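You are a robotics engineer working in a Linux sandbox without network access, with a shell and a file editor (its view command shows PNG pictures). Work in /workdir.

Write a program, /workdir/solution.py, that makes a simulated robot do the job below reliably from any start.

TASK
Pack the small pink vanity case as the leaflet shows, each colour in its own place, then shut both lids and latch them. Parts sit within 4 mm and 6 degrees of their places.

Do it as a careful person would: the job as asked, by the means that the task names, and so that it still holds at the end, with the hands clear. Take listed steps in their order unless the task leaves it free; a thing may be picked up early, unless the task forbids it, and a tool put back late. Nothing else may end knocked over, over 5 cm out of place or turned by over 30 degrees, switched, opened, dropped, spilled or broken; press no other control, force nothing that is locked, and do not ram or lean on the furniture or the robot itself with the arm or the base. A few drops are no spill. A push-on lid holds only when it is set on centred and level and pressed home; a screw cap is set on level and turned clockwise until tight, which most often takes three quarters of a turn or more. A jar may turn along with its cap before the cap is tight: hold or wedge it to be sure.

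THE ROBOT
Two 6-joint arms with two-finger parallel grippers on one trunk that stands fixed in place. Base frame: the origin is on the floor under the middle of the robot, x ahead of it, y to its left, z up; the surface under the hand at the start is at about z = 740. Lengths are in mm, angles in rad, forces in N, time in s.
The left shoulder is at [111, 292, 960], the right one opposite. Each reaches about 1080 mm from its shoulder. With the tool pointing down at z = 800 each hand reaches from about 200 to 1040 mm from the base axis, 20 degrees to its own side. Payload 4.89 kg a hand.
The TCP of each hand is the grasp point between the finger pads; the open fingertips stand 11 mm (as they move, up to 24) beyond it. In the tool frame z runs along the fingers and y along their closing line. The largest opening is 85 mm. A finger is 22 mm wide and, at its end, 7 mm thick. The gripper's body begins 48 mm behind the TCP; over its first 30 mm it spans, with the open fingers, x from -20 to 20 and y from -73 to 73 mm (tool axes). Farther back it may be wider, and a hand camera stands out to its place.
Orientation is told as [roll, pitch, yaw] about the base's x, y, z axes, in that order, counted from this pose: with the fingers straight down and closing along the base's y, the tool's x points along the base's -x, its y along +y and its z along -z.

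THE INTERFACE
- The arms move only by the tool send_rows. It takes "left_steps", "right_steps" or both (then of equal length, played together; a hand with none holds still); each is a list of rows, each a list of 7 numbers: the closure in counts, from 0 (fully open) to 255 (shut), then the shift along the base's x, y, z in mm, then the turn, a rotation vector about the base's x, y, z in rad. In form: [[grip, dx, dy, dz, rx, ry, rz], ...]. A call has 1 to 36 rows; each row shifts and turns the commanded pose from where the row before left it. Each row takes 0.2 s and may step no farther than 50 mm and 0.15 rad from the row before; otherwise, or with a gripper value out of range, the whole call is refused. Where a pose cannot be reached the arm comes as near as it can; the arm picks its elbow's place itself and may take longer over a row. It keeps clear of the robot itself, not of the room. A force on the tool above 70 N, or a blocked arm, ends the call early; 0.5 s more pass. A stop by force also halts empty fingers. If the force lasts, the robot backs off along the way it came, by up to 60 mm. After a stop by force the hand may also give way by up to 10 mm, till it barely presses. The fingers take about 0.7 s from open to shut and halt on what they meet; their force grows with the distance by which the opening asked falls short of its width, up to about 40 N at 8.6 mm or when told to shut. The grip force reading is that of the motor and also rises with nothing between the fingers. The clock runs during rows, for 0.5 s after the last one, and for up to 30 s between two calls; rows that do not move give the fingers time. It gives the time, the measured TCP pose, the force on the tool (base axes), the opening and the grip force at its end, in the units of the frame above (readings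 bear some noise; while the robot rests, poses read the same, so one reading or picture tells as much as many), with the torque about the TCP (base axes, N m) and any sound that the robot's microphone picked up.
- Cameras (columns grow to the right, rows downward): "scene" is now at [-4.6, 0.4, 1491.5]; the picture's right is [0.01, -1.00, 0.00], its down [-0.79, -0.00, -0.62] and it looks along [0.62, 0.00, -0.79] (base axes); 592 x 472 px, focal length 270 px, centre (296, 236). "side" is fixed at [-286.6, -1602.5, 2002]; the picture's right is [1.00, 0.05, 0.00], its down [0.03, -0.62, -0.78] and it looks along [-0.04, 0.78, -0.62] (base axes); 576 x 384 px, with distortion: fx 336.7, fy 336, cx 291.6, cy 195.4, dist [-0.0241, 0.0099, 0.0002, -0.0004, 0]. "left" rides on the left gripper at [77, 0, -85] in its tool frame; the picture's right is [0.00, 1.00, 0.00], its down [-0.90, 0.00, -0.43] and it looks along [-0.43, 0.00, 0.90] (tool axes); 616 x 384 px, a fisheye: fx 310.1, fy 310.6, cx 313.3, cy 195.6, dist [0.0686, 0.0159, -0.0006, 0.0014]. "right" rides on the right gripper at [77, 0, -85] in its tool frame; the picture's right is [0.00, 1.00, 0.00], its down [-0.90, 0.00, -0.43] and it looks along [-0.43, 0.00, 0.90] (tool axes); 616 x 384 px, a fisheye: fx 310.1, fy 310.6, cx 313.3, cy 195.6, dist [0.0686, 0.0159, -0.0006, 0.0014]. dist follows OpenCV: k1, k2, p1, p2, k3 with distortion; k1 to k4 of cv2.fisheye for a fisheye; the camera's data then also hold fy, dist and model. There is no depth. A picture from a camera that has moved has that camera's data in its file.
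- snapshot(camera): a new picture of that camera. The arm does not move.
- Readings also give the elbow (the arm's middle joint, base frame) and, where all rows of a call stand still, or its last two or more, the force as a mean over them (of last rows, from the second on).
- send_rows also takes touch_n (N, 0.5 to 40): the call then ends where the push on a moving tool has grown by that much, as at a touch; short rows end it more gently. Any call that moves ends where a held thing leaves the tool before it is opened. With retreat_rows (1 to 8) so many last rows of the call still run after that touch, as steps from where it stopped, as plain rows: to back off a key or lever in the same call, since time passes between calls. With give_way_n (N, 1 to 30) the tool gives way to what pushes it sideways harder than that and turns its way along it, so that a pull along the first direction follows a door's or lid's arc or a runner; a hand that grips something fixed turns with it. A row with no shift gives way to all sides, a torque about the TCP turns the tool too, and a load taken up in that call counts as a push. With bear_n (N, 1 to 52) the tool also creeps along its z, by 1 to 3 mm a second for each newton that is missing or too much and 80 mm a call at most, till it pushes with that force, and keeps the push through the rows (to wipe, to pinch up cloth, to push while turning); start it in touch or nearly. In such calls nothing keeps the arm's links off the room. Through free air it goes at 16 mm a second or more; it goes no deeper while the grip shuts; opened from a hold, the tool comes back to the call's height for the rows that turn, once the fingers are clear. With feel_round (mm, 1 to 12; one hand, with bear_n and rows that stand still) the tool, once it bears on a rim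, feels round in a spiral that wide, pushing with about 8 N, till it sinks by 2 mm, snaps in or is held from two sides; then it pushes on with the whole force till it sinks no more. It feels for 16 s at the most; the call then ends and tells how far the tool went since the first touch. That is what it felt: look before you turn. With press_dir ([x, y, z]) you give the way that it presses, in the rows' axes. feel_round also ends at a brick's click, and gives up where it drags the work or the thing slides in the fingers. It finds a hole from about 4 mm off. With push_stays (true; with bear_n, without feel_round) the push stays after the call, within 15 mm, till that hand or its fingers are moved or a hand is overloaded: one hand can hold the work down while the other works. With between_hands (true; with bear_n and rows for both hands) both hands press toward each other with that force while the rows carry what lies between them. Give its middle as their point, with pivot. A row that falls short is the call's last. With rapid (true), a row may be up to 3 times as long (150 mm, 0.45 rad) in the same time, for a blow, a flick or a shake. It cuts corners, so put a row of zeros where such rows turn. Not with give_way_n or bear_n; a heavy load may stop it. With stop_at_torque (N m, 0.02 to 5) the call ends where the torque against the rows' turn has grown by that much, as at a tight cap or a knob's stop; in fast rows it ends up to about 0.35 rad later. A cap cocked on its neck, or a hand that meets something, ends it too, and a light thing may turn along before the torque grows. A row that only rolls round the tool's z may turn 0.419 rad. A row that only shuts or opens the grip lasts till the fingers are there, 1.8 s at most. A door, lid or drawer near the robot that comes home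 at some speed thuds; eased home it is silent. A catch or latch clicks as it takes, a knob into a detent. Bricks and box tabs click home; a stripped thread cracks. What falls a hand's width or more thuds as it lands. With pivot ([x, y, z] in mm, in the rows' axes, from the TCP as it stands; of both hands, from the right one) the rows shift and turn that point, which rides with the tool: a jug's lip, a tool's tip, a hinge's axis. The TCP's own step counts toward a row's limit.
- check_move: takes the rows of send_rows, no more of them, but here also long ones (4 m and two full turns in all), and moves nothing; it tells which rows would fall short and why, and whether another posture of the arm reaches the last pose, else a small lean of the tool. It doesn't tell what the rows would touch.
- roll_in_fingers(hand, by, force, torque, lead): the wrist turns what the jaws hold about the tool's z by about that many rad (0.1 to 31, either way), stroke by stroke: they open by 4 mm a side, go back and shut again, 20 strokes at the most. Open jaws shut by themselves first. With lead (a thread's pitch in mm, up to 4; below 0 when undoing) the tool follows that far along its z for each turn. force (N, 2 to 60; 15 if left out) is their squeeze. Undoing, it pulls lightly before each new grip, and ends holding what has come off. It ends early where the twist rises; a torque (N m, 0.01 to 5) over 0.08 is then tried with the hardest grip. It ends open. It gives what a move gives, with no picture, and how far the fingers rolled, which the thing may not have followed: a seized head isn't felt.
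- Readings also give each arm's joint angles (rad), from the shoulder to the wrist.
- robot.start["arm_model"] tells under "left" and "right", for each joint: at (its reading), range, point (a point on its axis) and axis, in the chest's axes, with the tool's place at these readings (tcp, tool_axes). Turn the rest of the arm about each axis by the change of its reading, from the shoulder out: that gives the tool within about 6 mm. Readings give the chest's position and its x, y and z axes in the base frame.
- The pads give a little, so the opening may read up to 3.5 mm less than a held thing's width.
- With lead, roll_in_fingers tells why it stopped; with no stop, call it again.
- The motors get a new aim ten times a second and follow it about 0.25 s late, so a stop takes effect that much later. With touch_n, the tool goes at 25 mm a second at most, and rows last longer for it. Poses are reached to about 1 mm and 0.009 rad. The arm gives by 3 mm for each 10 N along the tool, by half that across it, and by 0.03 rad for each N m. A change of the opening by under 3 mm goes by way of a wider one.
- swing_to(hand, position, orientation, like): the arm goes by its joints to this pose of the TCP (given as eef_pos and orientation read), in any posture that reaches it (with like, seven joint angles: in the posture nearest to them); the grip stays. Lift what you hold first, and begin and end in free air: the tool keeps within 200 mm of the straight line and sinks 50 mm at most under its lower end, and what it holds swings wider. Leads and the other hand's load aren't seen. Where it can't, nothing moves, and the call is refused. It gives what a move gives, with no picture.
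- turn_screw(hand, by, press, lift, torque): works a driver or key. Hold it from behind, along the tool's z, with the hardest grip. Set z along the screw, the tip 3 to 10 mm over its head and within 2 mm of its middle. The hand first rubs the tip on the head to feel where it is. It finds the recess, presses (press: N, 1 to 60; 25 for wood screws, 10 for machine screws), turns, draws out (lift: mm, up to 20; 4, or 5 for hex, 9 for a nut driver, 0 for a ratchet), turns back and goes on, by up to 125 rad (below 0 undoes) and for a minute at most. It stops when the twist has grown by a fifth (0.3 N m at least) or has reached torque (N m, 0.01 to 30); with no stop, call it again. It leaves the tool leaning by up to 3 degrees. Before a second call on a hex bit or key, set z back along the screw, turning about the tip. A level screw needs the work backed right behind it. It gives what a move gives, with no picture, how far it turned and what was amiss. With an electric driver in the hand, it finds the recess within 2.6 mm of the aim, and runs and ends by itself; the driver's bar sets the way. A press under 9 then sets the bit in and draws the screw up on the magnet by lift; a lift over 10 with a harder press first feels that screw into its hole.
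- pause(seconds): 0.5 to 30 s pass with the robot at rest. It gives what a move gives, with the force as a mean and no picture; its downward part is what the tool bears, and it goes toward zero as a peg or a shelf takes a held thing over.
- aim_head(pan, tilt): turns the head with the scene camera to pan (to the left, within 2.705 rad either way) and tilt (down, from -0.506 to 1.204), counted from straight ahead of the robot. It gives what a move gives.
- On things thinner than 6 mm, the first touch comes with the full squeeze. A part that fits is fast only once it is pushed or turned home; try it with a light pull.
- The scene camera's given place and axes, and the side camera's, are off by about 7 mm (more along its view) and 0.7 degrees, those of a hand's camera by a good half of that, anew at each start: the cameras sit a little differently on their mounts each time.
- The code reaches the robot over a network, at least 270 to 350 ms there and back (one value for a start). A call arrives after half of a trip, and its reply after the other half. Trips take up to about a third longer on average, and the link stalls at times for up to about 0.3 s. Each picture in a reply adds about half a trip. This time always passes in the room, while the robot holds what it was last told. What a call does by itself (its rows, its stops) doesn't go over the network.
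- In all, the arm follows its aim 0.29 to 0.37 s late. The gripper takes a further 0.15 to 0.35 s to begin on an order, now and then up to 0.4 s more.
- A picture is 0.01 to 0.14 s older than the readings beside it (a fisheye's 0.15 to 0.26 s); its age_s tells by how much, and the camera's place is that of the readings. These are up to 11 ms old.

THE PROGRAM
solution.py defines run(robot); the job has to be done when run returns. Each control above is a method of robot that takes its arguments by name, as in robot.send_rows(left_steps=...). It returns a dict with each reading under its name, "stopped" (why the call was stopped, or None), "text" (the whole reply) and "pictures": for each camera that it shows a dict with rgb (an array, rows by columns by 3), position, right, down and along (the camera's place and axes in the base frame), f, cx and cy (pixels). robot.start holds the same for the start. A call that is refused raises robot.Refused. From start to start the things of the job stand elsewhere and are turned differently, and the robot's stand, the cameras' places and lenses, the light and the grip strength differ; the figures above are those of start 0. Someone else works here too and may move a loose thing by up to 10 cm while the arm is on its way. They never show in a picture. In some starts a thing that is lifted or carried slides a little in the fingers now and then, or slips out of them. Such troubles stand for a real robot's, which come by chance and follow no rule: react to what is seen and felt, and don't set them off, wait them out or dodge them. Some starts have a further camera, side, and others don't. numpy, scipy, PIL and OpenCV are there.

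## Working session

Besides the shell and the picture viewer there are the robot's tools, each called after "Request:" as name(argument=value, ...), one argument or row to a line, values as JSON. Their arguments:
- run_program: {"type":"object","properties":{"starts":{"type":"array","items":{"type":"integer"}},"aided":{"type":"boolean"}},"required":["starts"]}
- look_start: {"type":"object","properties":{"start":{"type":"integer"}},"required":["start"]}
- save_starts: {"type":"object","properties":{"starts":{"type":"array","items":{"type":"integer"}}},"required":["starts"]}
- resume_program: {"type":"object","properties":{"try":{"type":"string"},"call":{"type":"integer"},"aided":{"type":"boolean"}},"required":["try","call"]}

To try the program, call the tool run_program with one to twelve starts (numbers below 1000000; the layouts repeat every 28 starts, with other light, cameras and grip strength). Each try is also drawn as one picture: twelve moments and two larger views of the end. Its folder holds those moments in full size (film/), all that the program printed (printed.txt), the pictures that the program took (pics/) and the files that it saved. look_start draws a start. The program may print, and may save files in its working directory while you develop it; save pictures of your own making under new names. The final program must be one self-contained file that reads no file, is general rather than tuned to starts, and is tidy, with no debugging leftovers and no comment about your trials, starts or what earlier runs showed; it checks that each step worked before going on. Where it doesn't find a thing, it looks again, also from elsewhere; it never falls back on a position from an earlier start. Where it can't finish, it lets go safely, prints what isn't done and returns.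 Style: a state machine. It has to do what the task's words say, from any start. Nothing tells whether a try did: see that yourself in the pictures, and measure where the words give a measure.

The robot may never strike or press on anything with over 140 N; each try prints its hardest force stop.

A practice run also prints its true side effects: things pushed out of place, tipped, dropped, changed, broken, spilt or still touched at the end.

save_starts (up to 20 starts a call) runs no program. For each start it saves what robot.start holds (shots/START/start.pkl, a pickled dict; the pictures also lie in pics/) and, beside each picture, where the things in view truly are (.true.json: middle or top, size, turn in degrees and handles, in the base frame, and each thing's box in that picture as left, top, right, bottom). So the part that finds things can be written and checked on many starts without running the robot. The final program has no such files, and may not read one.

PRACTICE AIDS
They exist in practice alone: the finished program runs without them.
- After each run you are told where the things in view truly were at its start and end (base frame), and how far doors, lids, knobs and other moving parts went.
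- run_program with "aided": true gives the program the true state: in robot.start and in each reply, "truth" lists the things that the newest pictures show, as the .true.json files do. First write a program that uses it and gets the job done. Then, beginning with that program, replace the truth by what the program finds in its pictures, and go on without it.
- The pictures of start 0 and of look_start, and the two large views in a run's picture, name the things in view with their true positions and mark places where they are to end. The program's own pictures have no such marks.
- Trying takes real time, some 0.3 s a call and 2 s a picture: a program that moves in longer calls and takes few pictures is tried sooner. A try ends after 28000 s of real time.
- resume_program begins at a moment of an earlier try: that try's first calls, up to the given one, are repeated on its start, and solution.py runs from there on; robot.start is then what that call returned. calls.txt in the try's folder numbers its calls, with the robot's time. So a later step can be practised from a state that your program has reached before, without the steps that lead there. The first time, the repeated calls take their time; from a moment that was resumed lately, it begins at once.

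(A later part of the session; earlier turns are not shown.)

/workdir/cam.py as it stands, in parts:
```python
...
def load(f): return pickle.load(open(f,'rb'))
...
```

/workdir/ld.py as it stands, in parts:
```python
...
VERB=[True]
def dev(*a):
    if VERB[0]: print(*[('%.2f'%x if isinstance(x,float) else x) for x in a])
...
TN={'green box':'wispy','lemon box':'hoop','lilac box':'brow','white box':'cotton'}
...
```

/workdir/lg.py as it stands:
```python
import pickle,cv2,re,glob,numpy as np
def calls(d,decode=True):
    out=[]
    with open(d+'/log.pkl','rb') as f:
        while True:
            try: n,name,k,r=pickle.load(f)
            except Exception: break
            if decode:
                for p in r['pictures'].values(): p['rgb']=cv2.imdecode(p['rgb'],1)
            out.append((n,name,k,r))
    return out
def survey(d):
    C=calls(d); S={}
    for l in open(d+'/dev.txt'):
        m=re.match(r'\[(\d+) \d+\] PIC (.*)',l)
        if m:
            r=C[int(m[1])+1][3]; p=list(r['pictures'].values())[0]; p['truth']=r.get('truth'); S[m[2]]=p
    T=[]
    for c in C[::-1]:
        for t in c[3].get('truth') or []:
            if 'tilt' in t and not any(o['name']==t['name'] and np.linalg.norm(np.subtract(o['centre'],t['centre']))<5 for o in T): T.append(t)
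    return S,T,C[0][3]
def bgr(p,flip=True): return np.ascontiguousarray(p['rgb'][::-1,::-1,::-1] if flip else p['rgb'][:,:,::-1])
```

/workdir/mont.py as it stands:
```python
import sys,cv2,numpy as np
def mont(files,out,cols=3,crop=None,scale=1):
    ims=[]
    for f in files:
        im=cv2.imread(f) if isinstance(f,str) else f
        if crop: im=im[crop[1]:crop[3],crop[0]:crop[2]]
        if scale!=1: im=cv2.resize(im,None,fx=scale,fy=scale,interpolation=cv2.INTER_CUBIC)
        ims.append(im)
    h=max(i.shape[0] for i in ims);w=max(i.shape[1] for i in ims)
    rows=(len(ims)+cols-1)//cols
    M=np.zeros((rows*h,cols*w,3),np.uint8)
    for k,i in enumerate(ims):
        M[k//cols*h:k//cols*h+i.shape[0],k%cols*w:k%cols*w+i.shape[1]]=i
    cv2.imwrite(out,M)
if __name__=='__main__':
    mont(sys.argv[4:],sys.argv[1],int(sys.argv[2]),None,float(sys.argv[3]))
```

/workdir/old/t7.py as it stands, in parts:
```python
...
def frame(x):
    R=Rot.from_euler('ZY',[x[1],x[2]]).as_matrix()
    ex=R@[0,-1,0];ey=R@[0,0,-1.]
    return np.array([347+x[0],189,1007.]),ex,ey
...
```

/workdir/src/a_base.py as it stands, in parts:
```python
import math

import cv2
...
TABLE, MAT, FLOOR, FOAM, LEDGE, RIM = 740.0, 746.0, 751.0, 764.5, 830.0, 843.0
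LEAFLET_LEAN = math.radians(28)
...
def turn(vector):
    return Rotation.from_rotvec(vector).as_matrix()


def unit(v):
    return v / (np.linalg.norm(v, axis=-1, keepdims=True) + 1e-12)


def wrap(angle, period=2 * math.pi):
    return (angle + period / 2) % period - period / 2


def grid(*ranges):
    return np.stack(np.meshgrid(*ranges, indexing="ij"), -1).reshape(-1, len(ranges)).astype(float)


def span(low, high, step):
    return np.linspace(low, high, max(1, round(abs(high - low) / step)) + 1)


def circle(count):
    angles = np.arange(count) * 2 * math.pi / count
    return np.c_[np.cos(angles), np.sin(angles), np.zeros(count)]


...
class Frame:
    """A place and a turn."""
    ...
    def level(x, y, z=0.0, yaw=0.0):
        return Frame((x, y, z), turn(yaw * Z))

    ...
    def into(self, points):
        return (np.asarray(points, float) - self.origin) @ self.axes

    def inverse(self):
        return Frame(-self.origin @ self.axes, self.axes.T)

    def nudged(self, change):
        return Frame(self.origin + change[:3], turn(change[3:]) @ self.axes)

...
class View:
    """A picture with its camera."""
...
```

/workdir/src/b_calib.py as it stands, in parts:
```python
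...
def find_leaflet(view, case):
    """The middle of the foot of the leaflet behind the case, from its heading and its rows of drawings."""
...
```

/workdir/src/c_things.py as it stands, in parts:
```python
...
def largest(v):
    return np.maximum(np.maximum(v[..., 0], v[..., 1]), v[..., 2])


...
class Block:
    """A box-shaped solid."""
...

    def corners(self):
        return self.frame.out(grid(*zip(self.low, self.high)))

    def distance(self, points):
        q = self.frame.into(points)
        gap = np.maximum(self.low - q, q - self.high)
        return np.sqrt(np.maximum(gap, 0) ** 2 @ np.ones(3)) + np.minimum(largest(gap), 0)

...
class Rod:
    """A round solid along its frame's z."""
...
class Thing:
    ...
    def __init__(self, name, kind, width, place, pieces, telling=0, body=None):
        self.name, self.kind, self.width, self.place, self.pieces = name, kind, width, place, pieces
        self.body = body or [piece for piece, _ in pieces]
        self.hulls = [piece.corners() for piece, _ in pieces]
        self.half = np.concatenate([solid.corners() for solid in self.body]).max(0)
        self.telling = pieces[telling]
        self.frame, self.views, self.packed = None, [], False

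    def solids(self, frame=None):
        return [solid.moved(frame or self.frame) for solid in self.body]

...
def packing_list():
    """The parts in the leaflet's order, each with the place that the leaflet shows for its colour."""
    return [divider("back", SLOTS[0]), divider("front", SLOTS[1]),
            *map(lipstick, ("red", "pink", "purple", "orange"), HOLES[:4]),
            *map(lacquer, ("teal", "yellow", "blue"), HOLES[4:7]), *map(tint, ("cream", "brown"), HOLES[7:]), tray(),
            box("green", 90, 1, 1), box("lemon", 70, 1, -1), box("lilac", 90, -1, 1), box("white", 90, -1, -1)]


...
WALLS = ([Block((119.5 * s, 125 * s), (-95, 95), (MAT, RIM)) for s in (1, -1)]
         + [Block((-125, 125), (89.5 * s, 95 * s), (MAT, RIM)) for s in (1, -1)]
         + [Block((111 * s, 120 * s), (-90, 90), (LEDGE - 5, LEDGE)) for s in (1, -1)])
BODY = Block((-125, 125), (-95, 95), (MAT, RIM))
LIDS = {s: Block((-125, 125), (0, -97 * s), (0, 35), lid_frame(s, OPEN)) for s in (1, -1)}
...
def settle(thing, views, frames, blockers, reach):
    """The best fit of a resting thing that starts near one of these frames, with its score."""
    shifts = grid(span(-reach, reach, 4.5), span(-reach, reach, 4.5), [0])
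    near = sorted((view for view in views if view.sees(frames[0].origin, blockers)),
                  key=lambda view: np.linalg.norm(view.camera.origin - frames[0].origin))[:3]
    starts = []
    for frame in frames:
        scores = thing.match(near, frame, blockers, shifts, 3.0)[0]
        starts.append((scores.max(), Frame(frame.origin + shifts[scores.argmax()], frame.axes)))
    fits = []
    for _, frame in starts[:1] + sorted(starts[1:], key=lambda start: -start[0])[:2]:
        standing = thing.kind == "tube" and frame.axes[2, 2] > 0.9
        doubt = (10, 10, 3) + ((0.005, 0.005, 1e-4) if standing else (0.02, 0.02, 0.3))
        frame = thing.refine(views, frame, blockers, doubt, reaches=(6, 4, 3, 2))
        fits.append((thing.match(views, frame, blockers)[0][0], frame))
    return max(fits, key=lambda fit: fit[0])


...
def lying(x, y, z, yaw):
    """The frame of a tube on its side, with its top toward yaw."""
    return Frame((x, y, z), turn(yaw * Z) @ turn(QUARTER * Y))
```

```bash
cd /workdir && export OMP_NUM_THREADS=1 OPENBLAS_NUM_THREADS=1 && python - <<'EOF'
s=open('src/c_things.py').read()
s=s.replace("((0.005, 0.005, 1e-4) if standing else (0.02, 0.02, 0.3))","((0.005, 0.005, 1e-4) if standing else (0.06, 0.06, 0.3))")
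s=s.replace('''BODY = Block(''','''LATCHES = [Block((x - 22, x + 22), (-228, -168), (812, 872)) for x in (75, -75)]
BODY = Block(''')
s=s.replace('''    def corners(self):
        return self.frame.out(grid(*zip(self.low, self.high)))
''','''    def corners(self):
        return self.frame.out(grid(*zip(self.low, self.high)))

    def surface(self, step):
        points = grid(*(span(low, high, step) for low, high in zip(self.low, self.high)))
        return self.frame.out(points[((points == self.low) | (points == self.high)).any(1)])
''')
s=s.replace('''    def distance(self, points):
        q = self.frame.into(points)
        side =''','''    def surface(self, step):
        ring = circle(round(2 * math.pi * max(self.radii) / step)) * max(self.radii)
        return self.frame.out(np.concatenate([ring + z * Z for z in span(self.zs[0], self.zs[-1], step)]))

    def distance(self, points):
        q = self.frame.into(points)
        side =''')
s=s.replace('''    def solids(self, frame=None):''','''    @functools.cached_property
    def surface(self):
        return np.concatenate([solid.surface(max(self.half) / 6) for solid in self.body])

    def solids(self, frame=None):''')
open('src/c_things.py','w').write(s)
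s=open('src/a_base.py').read()
s=s.replace('import math\n','import functools\nimport math\n',1)
s=s.replace('''    def nudged(self, change):''','''    def shifted(self, shift):
        return Frame(self.origin + shift, self.axes)

    def nudged(self, change):''')
open('src/a_base.py','w').write(s)
EOF
cat > src/d_plan.py <<'EOF'
DOWN = np.diag([-1.0, 1.0, -1.0])
ROOMY, TIGHT = 12.0, 1.5
SPARE_SPOTS = grid(span(-120, 120, 40), span(270, 390, 40), [MAT])


def fingertip(opening):
    """How far the fingertips stand beyond the TCP."""
    return np.interp(opening, (18, 32, 45, 58.5, 72.6, 85), (24.1, 23.5, 21.8, 19.3, 15.5, 10.9))


@functools.cache
def gripper(opening):
    """Points on the gripper's surface in the tool's frame."""
    tip, w = fingertip(opening), opening / 2
    body = [Block((-20, 20), (-40, 40), (-80, -48)), Rod((-200, -75), (38, 38)),
            Block((-55, -30), (-17, 17), (-120, -83)), Block((58, 104), (-24, 24), (-120, -78))]
    fingers = []
    for s in (1, -1):
        fingers += [Block((-11, 11), (s * w, s * (w + 7)), (tip - 7, tip)),
                    Block((-11, 11), (s * w, s * (w + 13)), (tip - 43, tip - 8))]
        body += [Block((-17, 17), (s * w, s * (w + 30)), (tip - 58, tip - 43)),
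                 Block((-17, 17), (s * 30, s * (63 + 0.29 * w)), (-90, -45 + 0.24 * w))]
    return np.concatenate([solid.surface(6) for solid in fingers] + [solid.surface(12) for solid in body])


class Room:
    """The solids that a hand has to keep clear of, above a level floor."""

    def __init__(self, solids, floor):
        self.solids, self.floor = solids, floor
        corners = [solid.corners() for solid in solids]
        self.low, self.high = (np.array([end(c, 0) for c in corners]) for end in (np.min, np.max))

    def clearance(self, points, enough=ROOMY):
        least = enough
        near = ((points.max(0) > self.low - enough) & (points.min(0) < self.high + enough)).all(1)
        for i in np.flatnonzero(near):
            close = points[largest(np.maximum(self.low[i] - points, points - self.high[i])) < least]
            if len(close):
                least = min(least, self.solids[i].distance(close).min())
        return least if points[:, 2].min() > self.floor + TIGHT else -1.0


def swept(points, shifts):
    return (points + np.array(shifts)[:, None]).reshape(-1, 3)


def holds(thing):
    """The ways to hold the thing, each as its cost and the thing's frame in the tool's."""
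    def hold(cost, tilt, point, beyond=0.0):
        axes = turn(tilt * Y) @ DOWN
        return cost, Frame(np.array(point) + axes[:, 2] * (beyond - fingertip(thing.width)), axes).inverse()

    tilts = np.radians([0, 12, -12, 24, -24, 36, -36])
    if thing.kind == "divider":
        return [hold(0, 0, (-14, 0, 8))]
    if thing.kind == "tray":
        return [hold(12 * abs(tilt), tilt, (0, 0, -3 + 11 * abs(math.sin(tilt)))) for tilt in tilts]
    if thing.kind == "box":
        return [hold(14 * abs(tilt) + abs(x) / 6, tilt, (x, 0, -4 + 9 * abs(math.sin(tilt))))
                for tilt in tilts[:5] for x in (0, 20, -20)]
    found, cap = [], np.ptp(thing.body[-1].zs)
    for tilt in np.r_[tilts, np.radians([-45, -58, 58, 90])]:
        sin, cos = abs(math.sin(tilt)), math.cos(tilt)
        beyond = np.clip((thing.half[0] - 2.5 - 11 * cos) / (sin + 1e-6), 0, 10)
        depth = min(20 + 11 * sin, cap - 1.5) - beyond * cos - 11 * sin
        found.append(hold(10 * abs(tilt), tilt, (0, 0, thing.half[2] - depth), beyond))
    return found


def tool_frames(thing, frame, held):
    """The tool's frames that hold the thing at frame, or at a frame where it looks the same."""
    count = 24 if thing.kind == "tube" else 2
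    tools = (frame @ Frame.level(0, 0, 0, 2 * math.pi * i / count) @ held.inverse() for i in range(count))
    return [tool for tool in tools if tool.axes[2, 2] < -0.48 and abs(tool.axes[2, 1]) < 0.2]


def hover(tool):
    """The two frames from which the tool goes down to a grasp: above the things, then back along the fingers."""
    back = tool.shifted(-55 * tool.axes[:, 2])
    return back.shifted(Z * max(0, 850 - back.out(gripper(40))[:, 2].min())), back


def plan_grasp(hand, thing, held, room):
    """The best way to take the thing so: its cost, the tool's frame, the opening, and the first shift away."""
    options = []
    for tool in tool_frames(thing, thing.frame, held):
        above, back = hover(tool)
        if not (hand.reaches(tool) and hand.reaches(above)):
            continue
        way = [part * (back.origin - tool.origin) for part in (0, 0.3, 0.6, 1)]
        way += [above.origin - tool.origin + height * Z for height in (0, 30, 70)]
        for extra, cost in ((20, 0), (10, 3)):
            clear = min(room.clearance(swept(tool.out(gripper(thing.width + extra)), way)), hand.elbow_room(tool, room))
            if clear > TIGHT:
                options.append((cost + 2 * (ROOMY - clear) + hand.awkwardness(tool), tool, thing.width + extra))
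            if clear > ROOMY - 1.5:
                break
    for cost, tool, opening in sorted(options, key=lambda option: option[0])[:6]:
        points = np.r_[tool.out(gripper(thing.width)), thing.frame.out(thing.surface)]
        shifts = [15 * Z, -55 * tool.axes[:, 2]] + [14 * Z + far * way for far in (35, 80) for way in circle(8)]
        clears = [room.clearance(swept(points, [3 * Z + part * shift for part in (0.3, 0.6, 1)]
                                       + [shift + height * Z for height in span(15, 150, 15)])) for shift in shifts]
        best = np.argmax(np.minimum(clears, 8) - 0.05 * np.arange(len(shifts)))
        if clears[best] > TIGHT:
            return cost + max(0, 8 - clears[best]), tool, opening, shifts[best]
    return None


def plan_release(hand, thing, held, goals, room):
    """The best way to set the thing down at one of these frames: its cost and the tool's frame."""
    options = []
    for tool in (tool for goal in goals for tool in tool_frames(thing, goal, held)):
        if hand.reaches(tool) and hand.reaches(tool.shifted(100 * Z)):
            points = swept(tool.out(gripper(thing.width + thing.slack)), [height * Z for height in (0, 20, 45, 80)])
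            clear = min(room.clearance(points), hand.elbow_room(tool, room))
            if clear > 0.3:
                options.append((12 / (1 + clear / 2) + abs(tool.axes[0, 1]) + hand.awkwardness(tool), tool))
    return min(options, key=lambda option: option[0], default=None)


def spare_places(thing, room, upright):
    """Frames on the free part of the mat at which the thing may be set down to be taken anew."""
    spots = sorted(SPARE_SPOTS, key=lambda spot: -room.clearance(spot[None] + 12 * Z, 150))
    spots = [spot for spot in spots[:3] if room.clearance(spot[None] + 12 * Z, 150) > max(thing.half[:2]) + 25]
    if not upright:
        frames = [lying(x, y, z + thing.half[0], yaw) for x, y, z in spots for yaw in np.arange(8) * math.pi / 4]
        return [frame for frame in frames if room.clearance(frame.out(grid([0], [0], span(-50, 150, 20))), 45) > 40]
    yaws = [0] if thing.kind == "tube" else np.arange(4) * math.pi / 4
    return [Frame.level(x, y, z + thing.half[2], yaw) for x, y, z in spots for yaw in yaws]


def plan_set_down(hand, thing, held, room, stage):
    """Stage 0 is the thing's place in the case, 1 is upright on the mat, 2 is a tube on its side on the mat."""
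    if stage == 0:
        return plan_release(hand, thing, held, [thing.place], room) if held.axes[2, 2] < -0.75 else None
    if thing.kind == "tube" or (thing.kind == "box" and stage == 1):
        return plan_release(hand, thing, held, spare_places(thing, room, stage == 1), room)
    return None


def plan_pick(hand, thing, solids):
    """The best hold for bringing the thing nearer to its place, and the grasp for it."""
    room = Room(solids, thing.frame.out(thing.surface)[:, 2].min() - 0.5)
    best = math.inf, None
    for stage, detour in enumerate((0, 14, 50)):
        for cost, held in sorted(holds(thing), key=lambda hold: hold[0]):
            if detour + cost + 2 >= best[0]:
                break
            grasp = plan_grasp(hand, thing, held, room)
            release = grasp and plan_set_down(hand, thing, held, Room(solids, MAT), stage)
            if release and detour + cost + grasp[0] + release[0] < best[0]:
                best = detour + cost + grasp[0] + release[0], grasp[1:]
                dev_plan = (stage, cost, grasp[0], release[0], grasp[2], grasp[3])
    dev("plan", thing.name, *(dev_plan if best[1] else ["NONE"]))
    return best[1]


EOF
python - <<'EOF'
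s=open('/workdir/src/c_things.py').read()
s=s.replace('''        self.telling = pieces[telling]
''','''        self.telling, self.slack = pieces[telling], 5 if kind == "box" else 8
''')
open('/workdir/src/c_things.py','w').write(s)
EOF
cat > src/e_hand.py <<'EOF'
class Hand:
    """One arm with its gripper and camera. The frames that it takes and gives are in the case's frame."""

    def __init__(self, robot, side):
        self.robot, self.side, self.outward = robot, side, 1 if side == "left" else -1
        self.case, self.mount, self.gain = Frame(), np.zeros(6), None
        self.reply = robot.start
        self.aim = self.reading()
        self.closure = 0

    def reading(self):
        angles = Rotation.from_euler("xyz", self.reply[self.side + "_orientation"])
        return Frame(self.reply[self.side + "_eef_pos"], angles.as_matrix() @ DOWN)

    def wrist(self, tool):
        """The arm's heading, and the wrist's three joints from the hand back, in the base frame."""
        tool = self.case @ tool
        middle = tool.out(-242 * Z)
        x, y = middle[:2] - (60, 420 * self.outward)
        heading = math.atan2(y, x) + self.outward * math.asin(134 / max(math.hypot(x, y), 135))
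        left = turn(heading * Z) @ Y
        behind = middle - 100 * unit(np.cross(tool.axes[:, 2], left))
        return heading, np.array([middle, behind, behind + 134 * self.outward * left])

    def twist(self, tool):
        """How far the last joint is from the middle of its range."""
        return wrap(Frame(axes=(self.case @ tool).axes @ DOWN).yaw - self.wrist(tool)[0])

    def reaches(self, tool):
        stretch = np.linalg.norm(self.wrist(tool)[1][2] - (60, 420 * self.outward, 960))
        return 200 < stretch < 805 and abs(self.twist(tool)) < 2.85

    def elbow_room(self, tool, room):
        return room.clearance(self.case.into(self.wrist(tool)[1]), 70 + ROOMY) - 70

    def awkwardness(self, tool):
        return 0.5 * abs(self.twist(tool))


EOF
cat > t8.py <<'EOF'
from ld import *
import json
class Rb: pass
def fixed(leaf):
    sheet=Block((0,6),(-215,215),(0,300),leaf@Frame(axes=turn(LEAFLET_LEAN*Y)))
    return WALLS+list(LIDS.values())+LATCHES+[Block((-120,120),(-90,90),(MAT,FOAM)),sheet,Block((60,200),(-215,215),(0,110),leaf),Block((120,200),(-215,215),(0,220),leaf)]
for s in map(int,sys.argv[1:]):
    st=pickle.load(open(f'shots/{s}/start.pkl','rb')); T={}
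    for f in glob.glob(f'shots/{s}/pics/*.true.json'):
        for t in json.load(open(f))['things']: T[tuple(t['centre'])]=t
    T=list(T.values()); d=min((t['centre'] for t in T if 'divider' in t['name']),key=lambda c:c[0]); C=np.array([d[0]-113,d[1]+322,0])
    VERB[0]=False; sv=View(st['pictures']['scene']); leaf=find_leaflet(sv,Frame(C)) or Frame.level(220,0,TABLE)
    r=Rb(); r.start=st; H={k:Hand(r,k) for k in('left','right')}
    for h in H.values(): h.case=Frame(C)
    P=packing_list()
    for t in P:
        key=TN.get(t.name) or [w for w in('lip','nail','tint','tray','divider') if w in t.name][0]
        c=[x for x in T if key in x['name']]
        if not c: continue
        x=c[0]; T.remove(x); p=x['centre']-C
        t.frame=lying(*p,np.radians(x['yaw'])) if x['tilt']>45 else Frame.level(*p,np.radians(x['yaw']-(90 if t.kind=='box' else 0)))
    out=[]; t0=time.time()
    for t in P:
        if t.frame is None: continue
        log=[]; dev=lambda *a: log.append(a)
        sol=fixed(leaf)+[q for o in P if o is not t and o.frame for q in o.solids()]
        g=plan_pick(H['right' if t.kind in('divider','tray') else 'left'],t,sol); a=log[-1]
        if g is None or a[2]>0 or a[3]>0 or a[4]>12 or np.abs(a[7][:2]).max()>1: out.append('    %s %s %s: '%(t.name,t.frame.origin,'lying' if t.frame.axes[2,2]<.5 else int(np.degrees(t.frame.yaw)))+' '.join('%.1f'%x if isinstance(x,float) else str(x) for x in a[2:]))
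        t.frame=t.place
    print(s,C,leaf.origin[:2],'%.1fs'%(time.time()-t0)); print('\n'.join(out))
EOF
(timeout 560 python t8.py $(seq 0 13) > o1.txt 2>&1 & timeout 560 python t8.py $(seq 14 27) > o2.txt 2>&1; wait); cat o1.txt o2.txt
```

```text
Traceback (most recent call last):
  File "/workdir/t8.py", line 27, in <module>
    g=plan_pick(H['right' if t.kind in('divider','tray') else 'left'],t,sol); a=log[-1]
                                                                                ~~~^^^^
IndexError: list index out of range
Traceback (most recent call last):
  File "/workdir/t8.py", line 27, in <module>
    g=plan_pick(H['right' if t.kind in('divider','tray') else 'left'],t,sol); a=log[-1]
                                                                                ~~~^^^^
IndexError: list index out of range
```

```bash
cd /workdir && export OMP_NUM_THREADS=1 OPENBLAS_NUM_THREADS=1 && sed -i 's/log=\[\]; dev=lambda/log=[]; sys.modules["ld"].dev=lambda/' t8.py && (timeout 560 python t8.py $(seq 0 13) > o1.txt 2>&1 & timeout 560 python t8.py $(seq 14 27) > o2.txt 2>&1; wait); cat o1.txt o2.txt | cut -c1-130
```

```text
0 [533. -45.   0.] [218.91 -29.71] 15.9s
    red lip colour [ 32. 213. 782.] -179: 0 2.1 3.7 6.8 31.5 [ 0.  0. 15.]
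    pink lip colour [-13. 527. 776.] 51: 0 0.0 0.0 4.5 41.5 [56.57 56.57 14.  ]
    orange lip colour [ 86. 209. 782.] 158: 0 4.2 0.7 4.6 41.5 [ 0.  0. 15.]
    teal nail lacquer [-168.  183.  782.] 94: 0 2.1 0.0 3.7 36 [ 0.  0. 15.]
    yellow nail lacquer [-95. 209. 782.] -15: 0 4.2 0.5 2.1 36 [-10.85  19.57  50.25]
    brown skin tint [-37. 505. 758.] lying: NONE
1 [483. -45.   0.] [222.18   2.9 ] 12.1s
    orange lip colour [216. 391. 751.] lying: 1 6.3 0.6 3.2 41.5 [ 0.  0. 15.]
    green box [-135.  531.  750.] -70: 0 9.2 0.7 9.1 72 [ 0.  0. 15.]
    lemon box [  0. 266. 756.] -180: 0 0.0 15.5 9.2 72 [ 0. 35. 14.]
    lilac box [110. 264. 756.] -180: 0 5.9 0.1 9.1 72 [22.37 -0.   50.25]
    white box [291. 267. 750.] -7: 0 9.2 11.8 9.3 62 [ 0.  0. 15.]
2 [583. -95.   0.] [225.18   0.  ] 9.4s
    lemon box [-21. 232. 756.] -33: 0 9.2 0.2 9.2 72 [-18.76  12.18  50.25]
    white box [ 85. 252. 756.] 127: 0 2.9 0.4 9.3 72 [ 0.  0. 15.]
3 [583. -45.   0.] [234.45  35.71] 15.1s
    red lip colour [-22. 207. 782.] 4: 0 4.2 0.6 5.1 41.5 [-7.28 21.15 50.25]
    purple lip colour [-153.   61.  782.] -66: 0 2.1 0.3 4.4 41.5 [ 0.  0. 15.]
    teal nail lacquer [-159.  174.  782.] 59: 0 4.2 0.1 3.8 36 [ 0.  0. 15.]
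    lilac box [143. 245. 756.] 73: 0 2.9 0.9 9.2 72 [ 0.  0. 15.]
4 [433. -45.   0.] [200.64 -98.14] 16.3s
    pink lip colour [-161.  156.  782.] 116: 0 2.1 1.9 4.5 41.5 [-9.48  6.39 53.8 ]
    orange lip colour [-192.  445.  776.] -115: 1 6.3 0.0 1.8 41.5 [ 0.  0. 15.]
    yellow nail lacquer [164. 163. 782.] 7: 0 4.2 1.0 2.1 36 [ 0.  0. 15.]
    brown skin tint [ 18. 229. 782.] 175: 0 2.1 0.6 3.6 44 [ 0.  0. 15.]
    tray [ -52. -289.  766.] -177: 0 7.5 3.7 3.1 26 [ -0. -80.  14.]
    lilac box [-110.  458.  755.] 166: 0 5.9 0.3 9.2 72 [ 0.  0. 15.]
5 [ 533. -145.    0.] [212.64 -68.52] 11.3s
    orange lip colour [161. 499. 751.] lying: 1 10.1 0.1 2.3 41.5 [ 0.  0. 15.]
    blue nail lacquer [-164.  198.  782.] -2: 0 2.1 0.0 3.1 36 [ 0.  0. 15.]
    tray [ -45. -322.  766.] -89: 0 0.0 1.0 3.4 26 [-24.75 -24.75  14.  ]
    lilac box [ 65. 262. 756.] -1: 0 0.0 21.8 9.2 62 [24.75 24.75 14.  ]
6 [633.   5.   0.] [200.91 -98.14] 10.8s
    lemon box [-44. 238. 756.] -38: 0 5.9 0.4 9.2 72 [-17.63  13.77  50.25]
    lilac box [110. 264. 756.] -180: 0 5.9 0.0 9.1 72 [22.37 -0.   50.25]
7 [483. -95.   0.] [182.09 -62.52] 11.4s
    brown skin tint [ 38. 220. 782.] 179: 0 2.1 0.7 3.6 44 [ 0.  0. 15.]
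    tray [ -89. -341.  766.] -13: 0 0.0 0.1 3.3 26 [-24.75 -24.75  14.  ]
    lemon box [-147.  482.  753.] 37: 0 2.9 0.1 9.2 72 [ 0.  0. 15.]
    lilac box [302. 226. 750.] 166: 0 9.2 9.2 9.3 62 [ 0.  0. 15.]
8 [583. -45.   0.] [231.18 -95.33] 11.5s
    yellow nail lacquer [  3. 209. 782.] 7: 0 4.2 0.7 1.9 36 [ 3.11 22.15 50.25]
    tray [ -90. -303.  766.] -8: 0 7.5 0.0 3.2 26 [-56.57 -56.57  14.  ]
9 [483.   5.   0.] [215.91 -23.81] 11.9s
    purple lip colour [-189.  335.  776.] 104: 0 2.1 0.0 4.4 41.5 [ 0.  0. 15.]
    orange lip colour [-145.  500.  776.] -171: 0 2.1 0.8 6.3 41.5 [ 0.  0. 15.]
    blue nail lacquer [-109.  229.  782.] -170: 0 2.1 0.4 3.1 36 [ 0.  0. 15.]
    brown skin tint [233. 356. 758.] lying: 0 6.3 0.5 3.6 44 [ 4.65 44.25 32.33]
    tray [ -66. -280.  766.] 81: 0 2.5 0.8 3.3 26 [-56.57 -56.57  14.  ]
10 [583. -95.   0.] [231.18  -8.9 ] 13.0s
    pink lip colour [-143.  486.  751.] lying: NONE
    yellow nail lacquer [-159.  142.  782.] 142: 0 2.1 0.1 2.0 36 [ 0.  0. 15.]
    tray [ -18. -341.  766.] -179: 0 0.0 0.2 3.3 26 [-24.75 -24.75  14.  ]
    lemon box [  0. 266. 756.] -180: 0 0.0 15.5 9.2 72 [24.75 24.75 14.  ]
11 [583. -45.   0.] [225.18 -17.81] 14.6s
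    blue nail lacquer [  4. 512. 754.] lying: 1 7.9 0.1 2.5 36 [38.88 -0.68 38.89]
    tray [ -45. -322.  766.] -89: 0 0.0 0.9 3.3 26 [-24.75 -24.75  14.  ]
    lemon box [  0. 266. 756.] -180: 0 0.0 15.5 9.2 72 [24.75 24.75 14.  ]
    lilac box [129. 260. 756.] -176: 0 2.9 0.1 9.1 72 [11.41  0.8  53.8 ]
12 [533.   5.   0.] [252.45   6.  ] 11.4s
    tray [ -54. -353.  766.] 179: 0 0.0 0.1 3.2 26 [-24.75 -24.75  14.  ]
    lilac box [ 90. 228. 756.] -168: 0 9.2 10.1 9.1 72 [24.75 24.75 14.  ]
13 [483. -95.   0.] [206.36  38.71] 13.8s
    pink lip colour [-154.  193.  782.] -132: 0 4.2 0.1 4.0 41.5 [ 0.  0. 15.]
    orange lip colour [ 59. 491. 751.] lying: NONE
    lemon box [ -5. 234. 756.] -154: 0 9.2 14.4 9.2 62 [24.75 24.75 14.  ]
    white box [264. 304. 750.] -92: 0 2.9 0.8 9.3 72 [ 0.  0. 15.]
14 [ 483. -145.    0.] [252.73  44.62] 14.9s
    teal nail lacquer [-89. 213. 782.] 79: 0 2.1 1.0 3.8 36 [ 0.  0. 15.]
    blue nail lacquer [-152.  133.  782.] 134: 0 2.1 0.4 3.0 36 [ 0.  0. 15.]
    brown skin tint [ -8. 515. 757.] lying: 0 6.3 5.2 3.5 44 [ 0.  0. 15.]
    tray [ -62. -312.  766.] 13: 0 0.0 0.4 3.3 26 [ -0. -80.  14.]
    lilac box [ 20. 249. 756.] -135: 0 2.9 1.0 9.3 72 [ 8.09  8.09 53.8 ]
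15 [533. -45.   0.] [246.45 -50.62] 12.3s
    red lip colour [-95. 515. 776.] -19: 0 0.0 0.0 7.6 41.5 [ -0. -35.  14.]
    purple lip colour [-191.  453.  776.] -162: 0 2.1 0.1 4.4 41.5 [ 0.  0. 15.]
    orange lip colour [ 44. 227. 782.] 79: 0 2.1 0.6 6.3 41.5 [ 0.  0. 15.]
    blue nail lacquer [-71. 564. 754.] lying: 1 6.3 0.0 1.8 36 [ 0.  0. 15.]
    brown skin tint [-17. 494. 757.] lying: 2 15.7 0.3 2.8 44 [ 0.  0. 15.]
    tray [ -45. -322.  766.] -89: 0 0.0 0.9 3.3 26 [-24.75 -24.75  14.  ]
16 [483.   5.   0.] [271.   -38.62] 11.5s
    orange lip colour [-183.  352.  776.] 83: 0 2.1 0.1 7.3 41.5 [ 0.  0. 15.]
    blue nail lacquer [-168.  501.  776.] 9: 0 2.1 0.0 3.7 36 [ 0.  0. 15.]
    brown skin tint [-74. 231. 782.] 142: 0 2.1 0.6 3.7 44 [ 0.  0. 15.]
    lemon box [ 27. 231. 756.] -166: NONE
    lilac box [329. 227. 750.] 0: NONE
17 [433. -45.   0.] [240.45  35.71] 9.1s
    purple lip colour [-124.  492.  751.] lying: NONE
    orange lip colour [213. 269. 751.] lying: NONE
    teal nail lacquer [-187.  262.  776.] 43: 0 2.1 0.0 3.1 36 [ 0.  0. 15.]
    brown skin tint [-143.  142.  782.] 2: 0 4.2 0.3 3.4 44 [-21.8    5.03  50.25]
    lemon box [-68. 219. 756.] -15: NONE
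    lilac box [ 24. 242. 756.] 97: 0 2.9 0.7 9.3 72 [-1.39 11.35 53.8 ]
18 [583. -45.   0.] [246.45 -38.71] 13.7s
    pink lip colour [-147.  134.  782.] 148: 0 4.2 0.1 3.9 41.5 [-21.39   6.54  50.25]
    orange lip colour [ 82. 237. 782.] 99: 0 2.1 0.5 6.3 41.5 [ 0.  0. 15.]
    blue nail lacquer [  5. 205. 782.] 13: 0 4.2 0.7 3.2 36 [-5.03 21.8  50.25]
    tray [ -70. -346.  766.] 23: 0 0.0 0.3 3.3 26 [ -0. -35.  14.]
19 [483. -95.   0.] [209.64   0.  ] 11.3s
    orange lip colour [-147.  494.  751.] lying: NONE
    blue nail lacquer [236. 393. 754.] lying: 2 15.7 0.9 2.8 36 [ 0.  0. 15.]
    cream skin tint [-158.  142.  782.] -51: 0 2.1 0.2 3.9 44 [ 0.  0. 15.]
    lilac box [110. 264. 756.] -180: 0 5.9 0.1 9.2 72 [22.37 -0.   50.25]
20 [633. -45.   0.] [262.   -8.9] 12.3s
    purple lip colour [107. 240. 782.] 157: 0 2.1 0.6 4.4 41.5 [ 0.  0. 15.]
    blue nail lacquer [-80. 241. 782.] 34: 0 2.1 0.4 3.2 36 [ 0.  0. 15.]
    lemon box [-154.  154.  756.] 89: 0 9.2 15.9 9.2 72 [-24.75  24.75  14.  ]
    lilac box [ 20. 251. 756.] -40: 0 2.9 1.7 9.2 72 [-8.76  7.35 53.8 ]
21 [ 533. -145.    0.] [237.73 -20.81] 12.9s
    tray [ -17. -305.  766.] -176: 0 0.0 0.2 3.4 26 [-56.57 -56.57  14.  ]
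    green box [-12. 240. 756.] 178: NONE
    lilac box [110. 264. 756.] -180: 0 0.0 18.5 9.2 62 [80.  0. 14.]
22 [583.  55.   0.] [228.18 -23.9 ] 9.8s
    tray [ -42. -371.  766.] 162: 0 0.0 0.1 3.2 26 [-35.   0.  14.]
    lemon box [-14. 235. 756.] 5: NONE
    lilac box [100. 230. 756.] -75: 0 5.9 0.7 9.1 72 [-5.79 21.61 50.25]
23 [433. -45.   0.] [231.18  80.33] 18.5s
    red lip colour [-114.  513.  776.] 136: 0 2.1 0.0 6.8 41.5 [ 0.  0. 15.]
    pink lip colour [-80. 230. 782.] 2: 0 2.1 0.4 4.5 41.5 [ 0.  0. 15.]
    yellow nail lacquer [-165.  197.  782.] -59: 0 2.1 0.5 2.1 36 [ 0.  0. 15.]
    blue nail lacquer [152. 196. 782.] 148: 0 4.2 0.0 3.7 36 [ 0.  0. 15.]
    lilac box [110. 264. 756.] -180: 0 0.0 18.4 9.2 62 [80.  0. 14.]
24 [633. -45.   0.] [252.73 -32.71] 11.0s
    orange lip colour [-121.  528.  776.] 19: 0 0.0 0.0 7.2 41.5 [-56.57  56.57  14.  ]
    blue nail lacquer [ 97. 207. 782.] 75: 0 4.2 0.6 3.2 36 [-5.79 21.61 50.25]
    cream skin tint [-80. 520. 758.] lying: 0 6.3 0.2 6.2 44 [ 0.  0. 15.]
    lemon box [-33. 240. 756.] 146: 0 5.9 2.1 9.2 72 [-18.55  12.51  50.25]
    lilac box [-150.  162.  756.] 86: 0 9.2 11.7 9.2 72 [-24.75  24.75  14.  ]
25 [483.  55.   0.] [185.09  38.62] 17.8s
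    red lip colour [-187.  250.  776.] 99: 0 2.1 0.0 6.8 41.5 [ 0.  0. 15.]
    pink lip colour [-161.  510.  776.] 63: 0 2.1 0.1 4.3 41.5 [ 0.  0. 15.]
    purple lip colour [-152.   37.  782.] 88: 0 2.1 0.3 4.4 41.5 [ 0.  0. 15.]
    yellow nail lacquer [-146.  160.  782.] -62: 0 2.1 19.8 2.0 36 [-24.75  24.75  14.  ]
    blue nail lacquer [159. 208. 782.] -134: 0 2.1 0.1 3.7 36 [ 0.  0. 15.]
    lemon box [  0. 266. 756.] -180: 0 0.0 15.5 9.1 72 [24.75 24.75 14.  ]
26 [483. -45.   0.] [218.91 -41.62] 14.7s
    purple lip colour [-99. 216. 782.] -62: 0 2.1 0.6 4.5 41.5 [ 0.  0. 15.]
    teal nail lacquer [-162.  515.  776.] -15: 0 2.1 0.0 3.1 36 [ 0.  0. 15.]
    cream skin tint [152. 148. 782.] 175: 0 4.2 0.1 2.4 44 [ 0.  0. 15.]
    brown skin tint [-156.  161.  782.] 43: 0 4.2 0.2 3.4 44 [ 0.  0. 15.]
    lilac box [ 97. 223. 756.] 0: 0 9.2 11.5 9.1 72 [24.75 24.75 14.  ]
27 [483. -45.   0.] [280.27  20.81] 15.6s
    teal nail lacquer [145. 143. 782.] 109: 0 4.2 1.3 3.8 36 [21.15  7.28 50.25]
    blue nail lacquer [-185.  307.  776.] 59: 0 2.1 0.0 3.7 36 [ 0.  0. 15.]
```

```bash
cd /workdir && ls runs/011_start0 runs/013_start0; tail -n +52 runs/011_start0/solution.py 2>/dev/null | head -70; tail -n +52 runs/013_start0/solution.py 2>/dev/null | head -40; python - <<'EOF'
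import pickle,numpy as np
P=np.array([[*(s:=pickle.load(open(f'shots/{i}/start.pkl','rb')))['left_eef_pos'],*s['right_eef_pos'],*s['left_orientation'],*s['right_orientation'],*s['head pan, tilt']] for i in range(28)])
np.set_printoptions(suppress=True,precision=2,linewidth=200);print(P.min(0));print(P.max(0));print((P[:,1]-P[:,4]).min())
EOF
```

```text
runs/011_start0:
a0.pkl
a0.png
a2.pkl
a2.png
a4.pkl
a4.png
a6.pkl
a6.png
a8.pkl
a8.png
b0.pkl
b0.png
b1.pkl
b1.png
b2.pkl
b2.png
b3.pkl
b3.png
b4.pkl
b4.png
calls.txt
film
film.png
pics
printed.txt
solution.py

runs/013_start0:
a00.pkl
a00.png
a01.pkl
a01.png
a02.pkl
a02.png
a10.pkl
a10.png
a11.pkl
a11.png
a12.pkl
a12.png
b0.pkl
b0.png
b1.pkl
b1.png
calls.txt
film
film.png
pics
printed.txt
solution.py
CY=0.0062;CR=rv([0,0,CY]);CP=np.array([533.4,-45.2,0])
def W(*p): return CP+CR@np.array(p,float)
def lidpt(s,ang,r,h):
    return W(0,s*(97-r*math.cos(ang)+h*math.sin(ang)),843+r*math.sin(ang)+h*math.cos(ang))
def run(robot):
    a=Arm(robot,'right');l=Arm(robot,'left')
    a.go([500,-350,1080],ori());l.go(*lookat(W(0,0,880),330,1.15,-.25))
    a.grip(0)
    def pose(ang,h=34):
        t=np.clip(ang-math.radians(75),0,1.0)
        R=CR@rv([t,0,0])@ori(0,0,-math.pi/2)
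        n=lidpt(-1,ang,0,1)-lidpt(-1,ang,0,0)
        off=11*abs(n@R[:,0])
        return lidpt(-1,ang,84,h+off)-24*R[:,2],R
    p,R=pose(math.radians(135),46)
    a.go(p+[0,-60,120],R);a.go(p+[0,-40,10]);a.go(p,step=10);a.show('pre')
    for k,d in enumerate([125,110,90,70,50,30,15,3]):
        a.go(*pose(math.radians(d)),step=8,astep=.08);a.show(d)
        if k%2==0: l.snap(f'a{k}')
    a.go(pose(0,30)[0],step=.6,touch_n=5);a.show('home');l.snap('a8')
    a.by([0,0,120]);a.go([450,-400,1050],ori())
    for k,(T,d,look,yaw) in enumerate([(W(-80,-20,890),170,1.35,0),(W(-80,-20,890),170,0.3,0),(W(-80,-20,890),170,1.2,-1.57),(W(0,0,880),260,.2,0),(W(-80,-20,890),170,1.0,-.6)]):
        l.go(*lookat(T,d,look,yaw));l.snap(f'b{k}')
CY=0.0062;CR=rv([0,0,CY]);CP=np.array([533.4,-45.2,0])
def W(*p): return CP+CR@np.array(p,float)
def run(robot):
    a=Arm(robot,'right');l=Arm(robot,'left');a.g=l.g=255
    l.grip(85);l.go(*lookat(W(-40,0,890),330,1.25,-.15))
    R=CR@ori(0,0,math.pi/2)
    for k,x in enumerate([75,-75]):
        a.go(W(x,-80,1020),R);a.go(W(x,-80,950),step=20);a.go(W(x,-80,939),step=3);a.p,a.R=a.pose();a.go(W(x,-80,939),R,step=3);a.show("pre")
        a.go(W(x,-10,939),step=6);a.show('sweep');l.snap(f'a{k}0')
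        a.go(W(x,14,922),step=4);a.show('diag');l.snap(f'a{k}1')
        for i in range(6):
            a.go(W(x,14,a.p[2]-3),step=1,touch_n=14);a.show('press')
            if a.last['stopped']: break
        a.go(W(x,14,a.p[2]-6),step=1,touch_n=25);a.show('press hard')
        a.by([0,0,80]);l.snap(f'a{k}2')
    a.go([450,-400,1050],ori())
    for k,(T,d,look,yaw) in enumerate([(W(-80,0,890),170,1.35,0),(W(0,0,880),260,.2,0)]):
        l.go(*lookat(T,d,look,yaw));l.snap(f'b{k}')
[ 378.6   306.3  1005.8   470.   -177.6  1008.2     0.     -0.      0.      0.     -0.      0.     -0.2     0.84]
[ 660.9   578.8  1105.    639.7    62.5  1109.6     0.      0.      0.      0.      0.      0.      0.11    1.05]
411.40000000000003
```

```bash
cd /workdir && cut -c1-170 runs/013_start0/printed.txt | head -30; cut -c1-170 runs/011_start0/printed.txt | head -14
```

```text
pre t 119.8 p [ 609.  -125.1  937.9] e [ 0.11 -0.37 -1.1 ] [ 3.99  2.02 -2.99] F [ 0.  -0.2  0. ] M [-0.02, 0.0, -0.01] w 0.0 31.8  []
sweep t 123.2 p [608.6 -54.6 938.2] e [ 0.14  0.13 -0.8 ] [ 1.99  2.01 -2.99] F [ 0.7  0.4 -0.3] M [0.01, 0.03, 0.0] w 0.0 32.1  []
diag t 126.5 p [608.5 -31.  921.5] e [ 0.19 -0.26 -0.5 ] [ 1.99  2.01 -2.99] F [ 0.4 -0.4 -0.1] M [-0.03, -0.01, 0.01] w 0.0 32.6  ['heard: click']
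press t 128.8 p [608.4 -32.3 918.4] e [ 0.09 -1.56 -0.6 ] [ 3.99  2.02 -0.99] F [ 0.3 -0.6  0.6] M [-0.02, -0.01, -0.04] w 0.0 32.1  []
press t 130.5 p [608.3 -32.1 914.6] e [-0.01 -1.36 -1.4 ] [ 1.99  2.01 -0.99] F [-0.2 -0.4  0.1] M [-0.01, 0.01, -0.01] w 0.0 32.0  []
press t 132.2 p [609.1 -32.  914.1] e [ 0.79 -1.26  1.1 ] [-0.01  2.   -3.  ] F [-0.2 -3.6  0.8] M [-0.07, 0.0, -0.02] w 0.0 29.6  []
press t 133.9 p [608.8 -32.  912.8] e [ 0.49 -1.26  2.8 ] [ 2.    0.01 -3.  ] F [-1.3 -2.1  8.8] M [-0.09, 0.02, 0.02] w 0.0 29.8  []
press t 135.5 p [608.7 -31.9 912.8] e [ 0.39 -1.16  5.8 ] [ 0.02 -5.   -3.  ] F [ 0.2 -3.6 15.4] M [-0.08, -0.01, 0.01] w 0.0 30.0  []
press t 137.3 p [608.7 -31.9 912.7] e [ 0.39 -1.16  8.7 ] [ 0.04 -7.   -2.  ] F [-1.6 -5.8 20.6] M [-0.11, 0.03, 0.0] w 0.0 29.7  []
press hard t 139.6 p [608.7 -31.9 912.6] e [ 0.39 -1.16 14.6 ] [ 2.04 -6.99 -2.  ] F [-6.9 -4.4 33.7] M [-0.16, 0.13, 0.0] w 0.0 29.9  []
pre t 148.8 p [ 459.4 -125.9  938.2] e [ 0.5  -0.24 -0.8 ] [ 2.    0.01 -3.  ] F [-0.1 -0.1  0.1] M [0.01, 0.0, 0.05] w 0.0 31.7  []
sweep t 152.3 p [458.1 -56.6 938.8] e [-0.36 -0.94 -0.2 ] [ 2.    0.01 -3.  ] F [-0.6 -1.1 -0.5] M [-0.01, 0.02, 0.02] w 0.0 30.7  []
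diag t 155.6 p [457.9 -33.7 921.9] e [-0.41 -2.03 -0.1 ] [-2.   -0.01 -3.  ] F [ 0.8 -2.9  0.7] M [-0.06, -0.01, -0.03] w 0.0 29.8  []
press t 157.8 p [457.9 -33.3 919.2] e [-0.41 -1.63  0.2 ] [ 2.    0.01 -3.  ] F [-0.2 -0.3  1.3] M [0.0, -0.01, 0.02] w 0.0 31.6  ['heard: click']
press t 159.5 p [457.8 -32.7 916.5] e [-0.51 -1.03  0.5 ] [ 2.    0.01 -3.  ] F [-0.3 -0.7 -0.5] M [-0.01, 0.01, 0.0] w 0.0 32.1  []
press t 161.2 p [458.2 -32.5 912.8] e [-0.11 -0.83 -0.2 ] [ 2.    0.01 -3.  ] F [-0.6 -1.1  0.1] M [0.01, -0.01, 0.01] w 0.0 29.9  []
press t 162.8 p [458.2 -32.8 912.7] e [-0.11 -1.13  2.7 ] [ 0.  0. -3.] F [-1.3 -4.8  8.5] M [-0.12, 0.03, 0.03] w 0.0 29.9  []
press t 164.5 p [458.2 -32.9 912.7] e [-0.11 -1.23  5.7 ] [ 2.01 -1.99 -3.  ] F [-1.6 -2.  14.1] M [-0.12, 0.06, 0.01] w 0.0 30.1  []
press t 166.1 p [458.2 -32.8 912.6] e [-0.11 -1.13  8.6 ] [ 2.01 -1.99 -3.  ] F [-3.2 -1.8 19. ] M [-0.09, 0.1, -0.02] w 0.0 29.4  []
press hard t 168.3 p [458.2 -32.8 912.5] e [-0.11 -1.13 14.5 ] [ 2.02 -2.99 -2.  ] F [-6.4 -4.4 33.8] M [-0.12, 0.16, -0.03] w 0.0 29.8  []
pre t 62.3 p [ 533.8 -262.3  873.3] e [-0.94 -0.39 -1.94] [-2.01  2.15  0.96] F [ 0.  -0.4  0.1] M [-0.01, -0.01, -0.04] w 0.1 31.1  []
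125 t 64.1 p [ 534.7 -245.8  901.8] e [ 0.06 -0.48  0.16] [-1.67  2.57 -1.34] F [-0.1 -3.1 -0.8] M [-0.05, -0.03, 0.02] w 0.1 30.3  []
110 t 66.5 p [ 534.  -226.9  925.6] e [-0.52 -0.27 -0.73] [-2.87  2.45 -4.69] F [ 0.1 -1.4 -1.7] M [-0.06, 0.05, -0.02] w 0.1 30.0  []
90 t 68.8 p [ 533.1 -191.7  949.7] e [-1.22  1.33 -0.48] [ 0.2  0.  -3.4] F [ 2.  -2.2 -0.4] M [-0.04, -0.02, -0.02] w 0.1 29.8  []
70 t 71.5 p [ 534.  -155.6  961.2] e [-0.08 -0.47  0.1 ] [ 2.01 -2.99 -2.41] F [-0.4 -1.6  1.3] M [-0.06, 0.0, -0.04] w 0.1 29.8  []
50 t 73.5 p [ 533.5 -120.4  957.8] e [-0.37  0.3  -0.82] [ 2.02 -4.99 -2.41] F [ 0.  -0.9  1.3] M [-0.01, -0.01, 0.02] w 0.1 30.0  []
30 t 76.2 p [534.8 -88.9 943. ] e [ 1.13  0.3  -0.21] [ 2.01 -2.99 -2.41] F [ 0.4 -1.3  0.9] M [-0.01, -0.02, 0.01] w 0.1 30.2  []
15 t 78.1 p [533.8 -71.3 923.9] e [ 0.24 -0.7  -0.43] [ 4.02 -4.98 -2.41] F [ 0.2 -0.3  0.7] M [-0.01, 0.01, 0.03] w 0.1 29.8  []
3 t 80.3 p [534.8 -59.8 905.9] e [ 1.31  0.32 -0.02] [ 4.02 -4.98 -2.41] F [-0.5 -0.6  0.5] M [-0.03, -0.02, 0.0] w 0.1 32.2  []
home t 83.8 p [533.7 -58.7 901.9] e [0. 0. 0.] [0. 0. 0.] F [-0.2  0.6  1.3] M [-0.01, 0.0, -0.03] w 0.1 29.7 stopped in row 13 (right hand): the force on the tool change
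```

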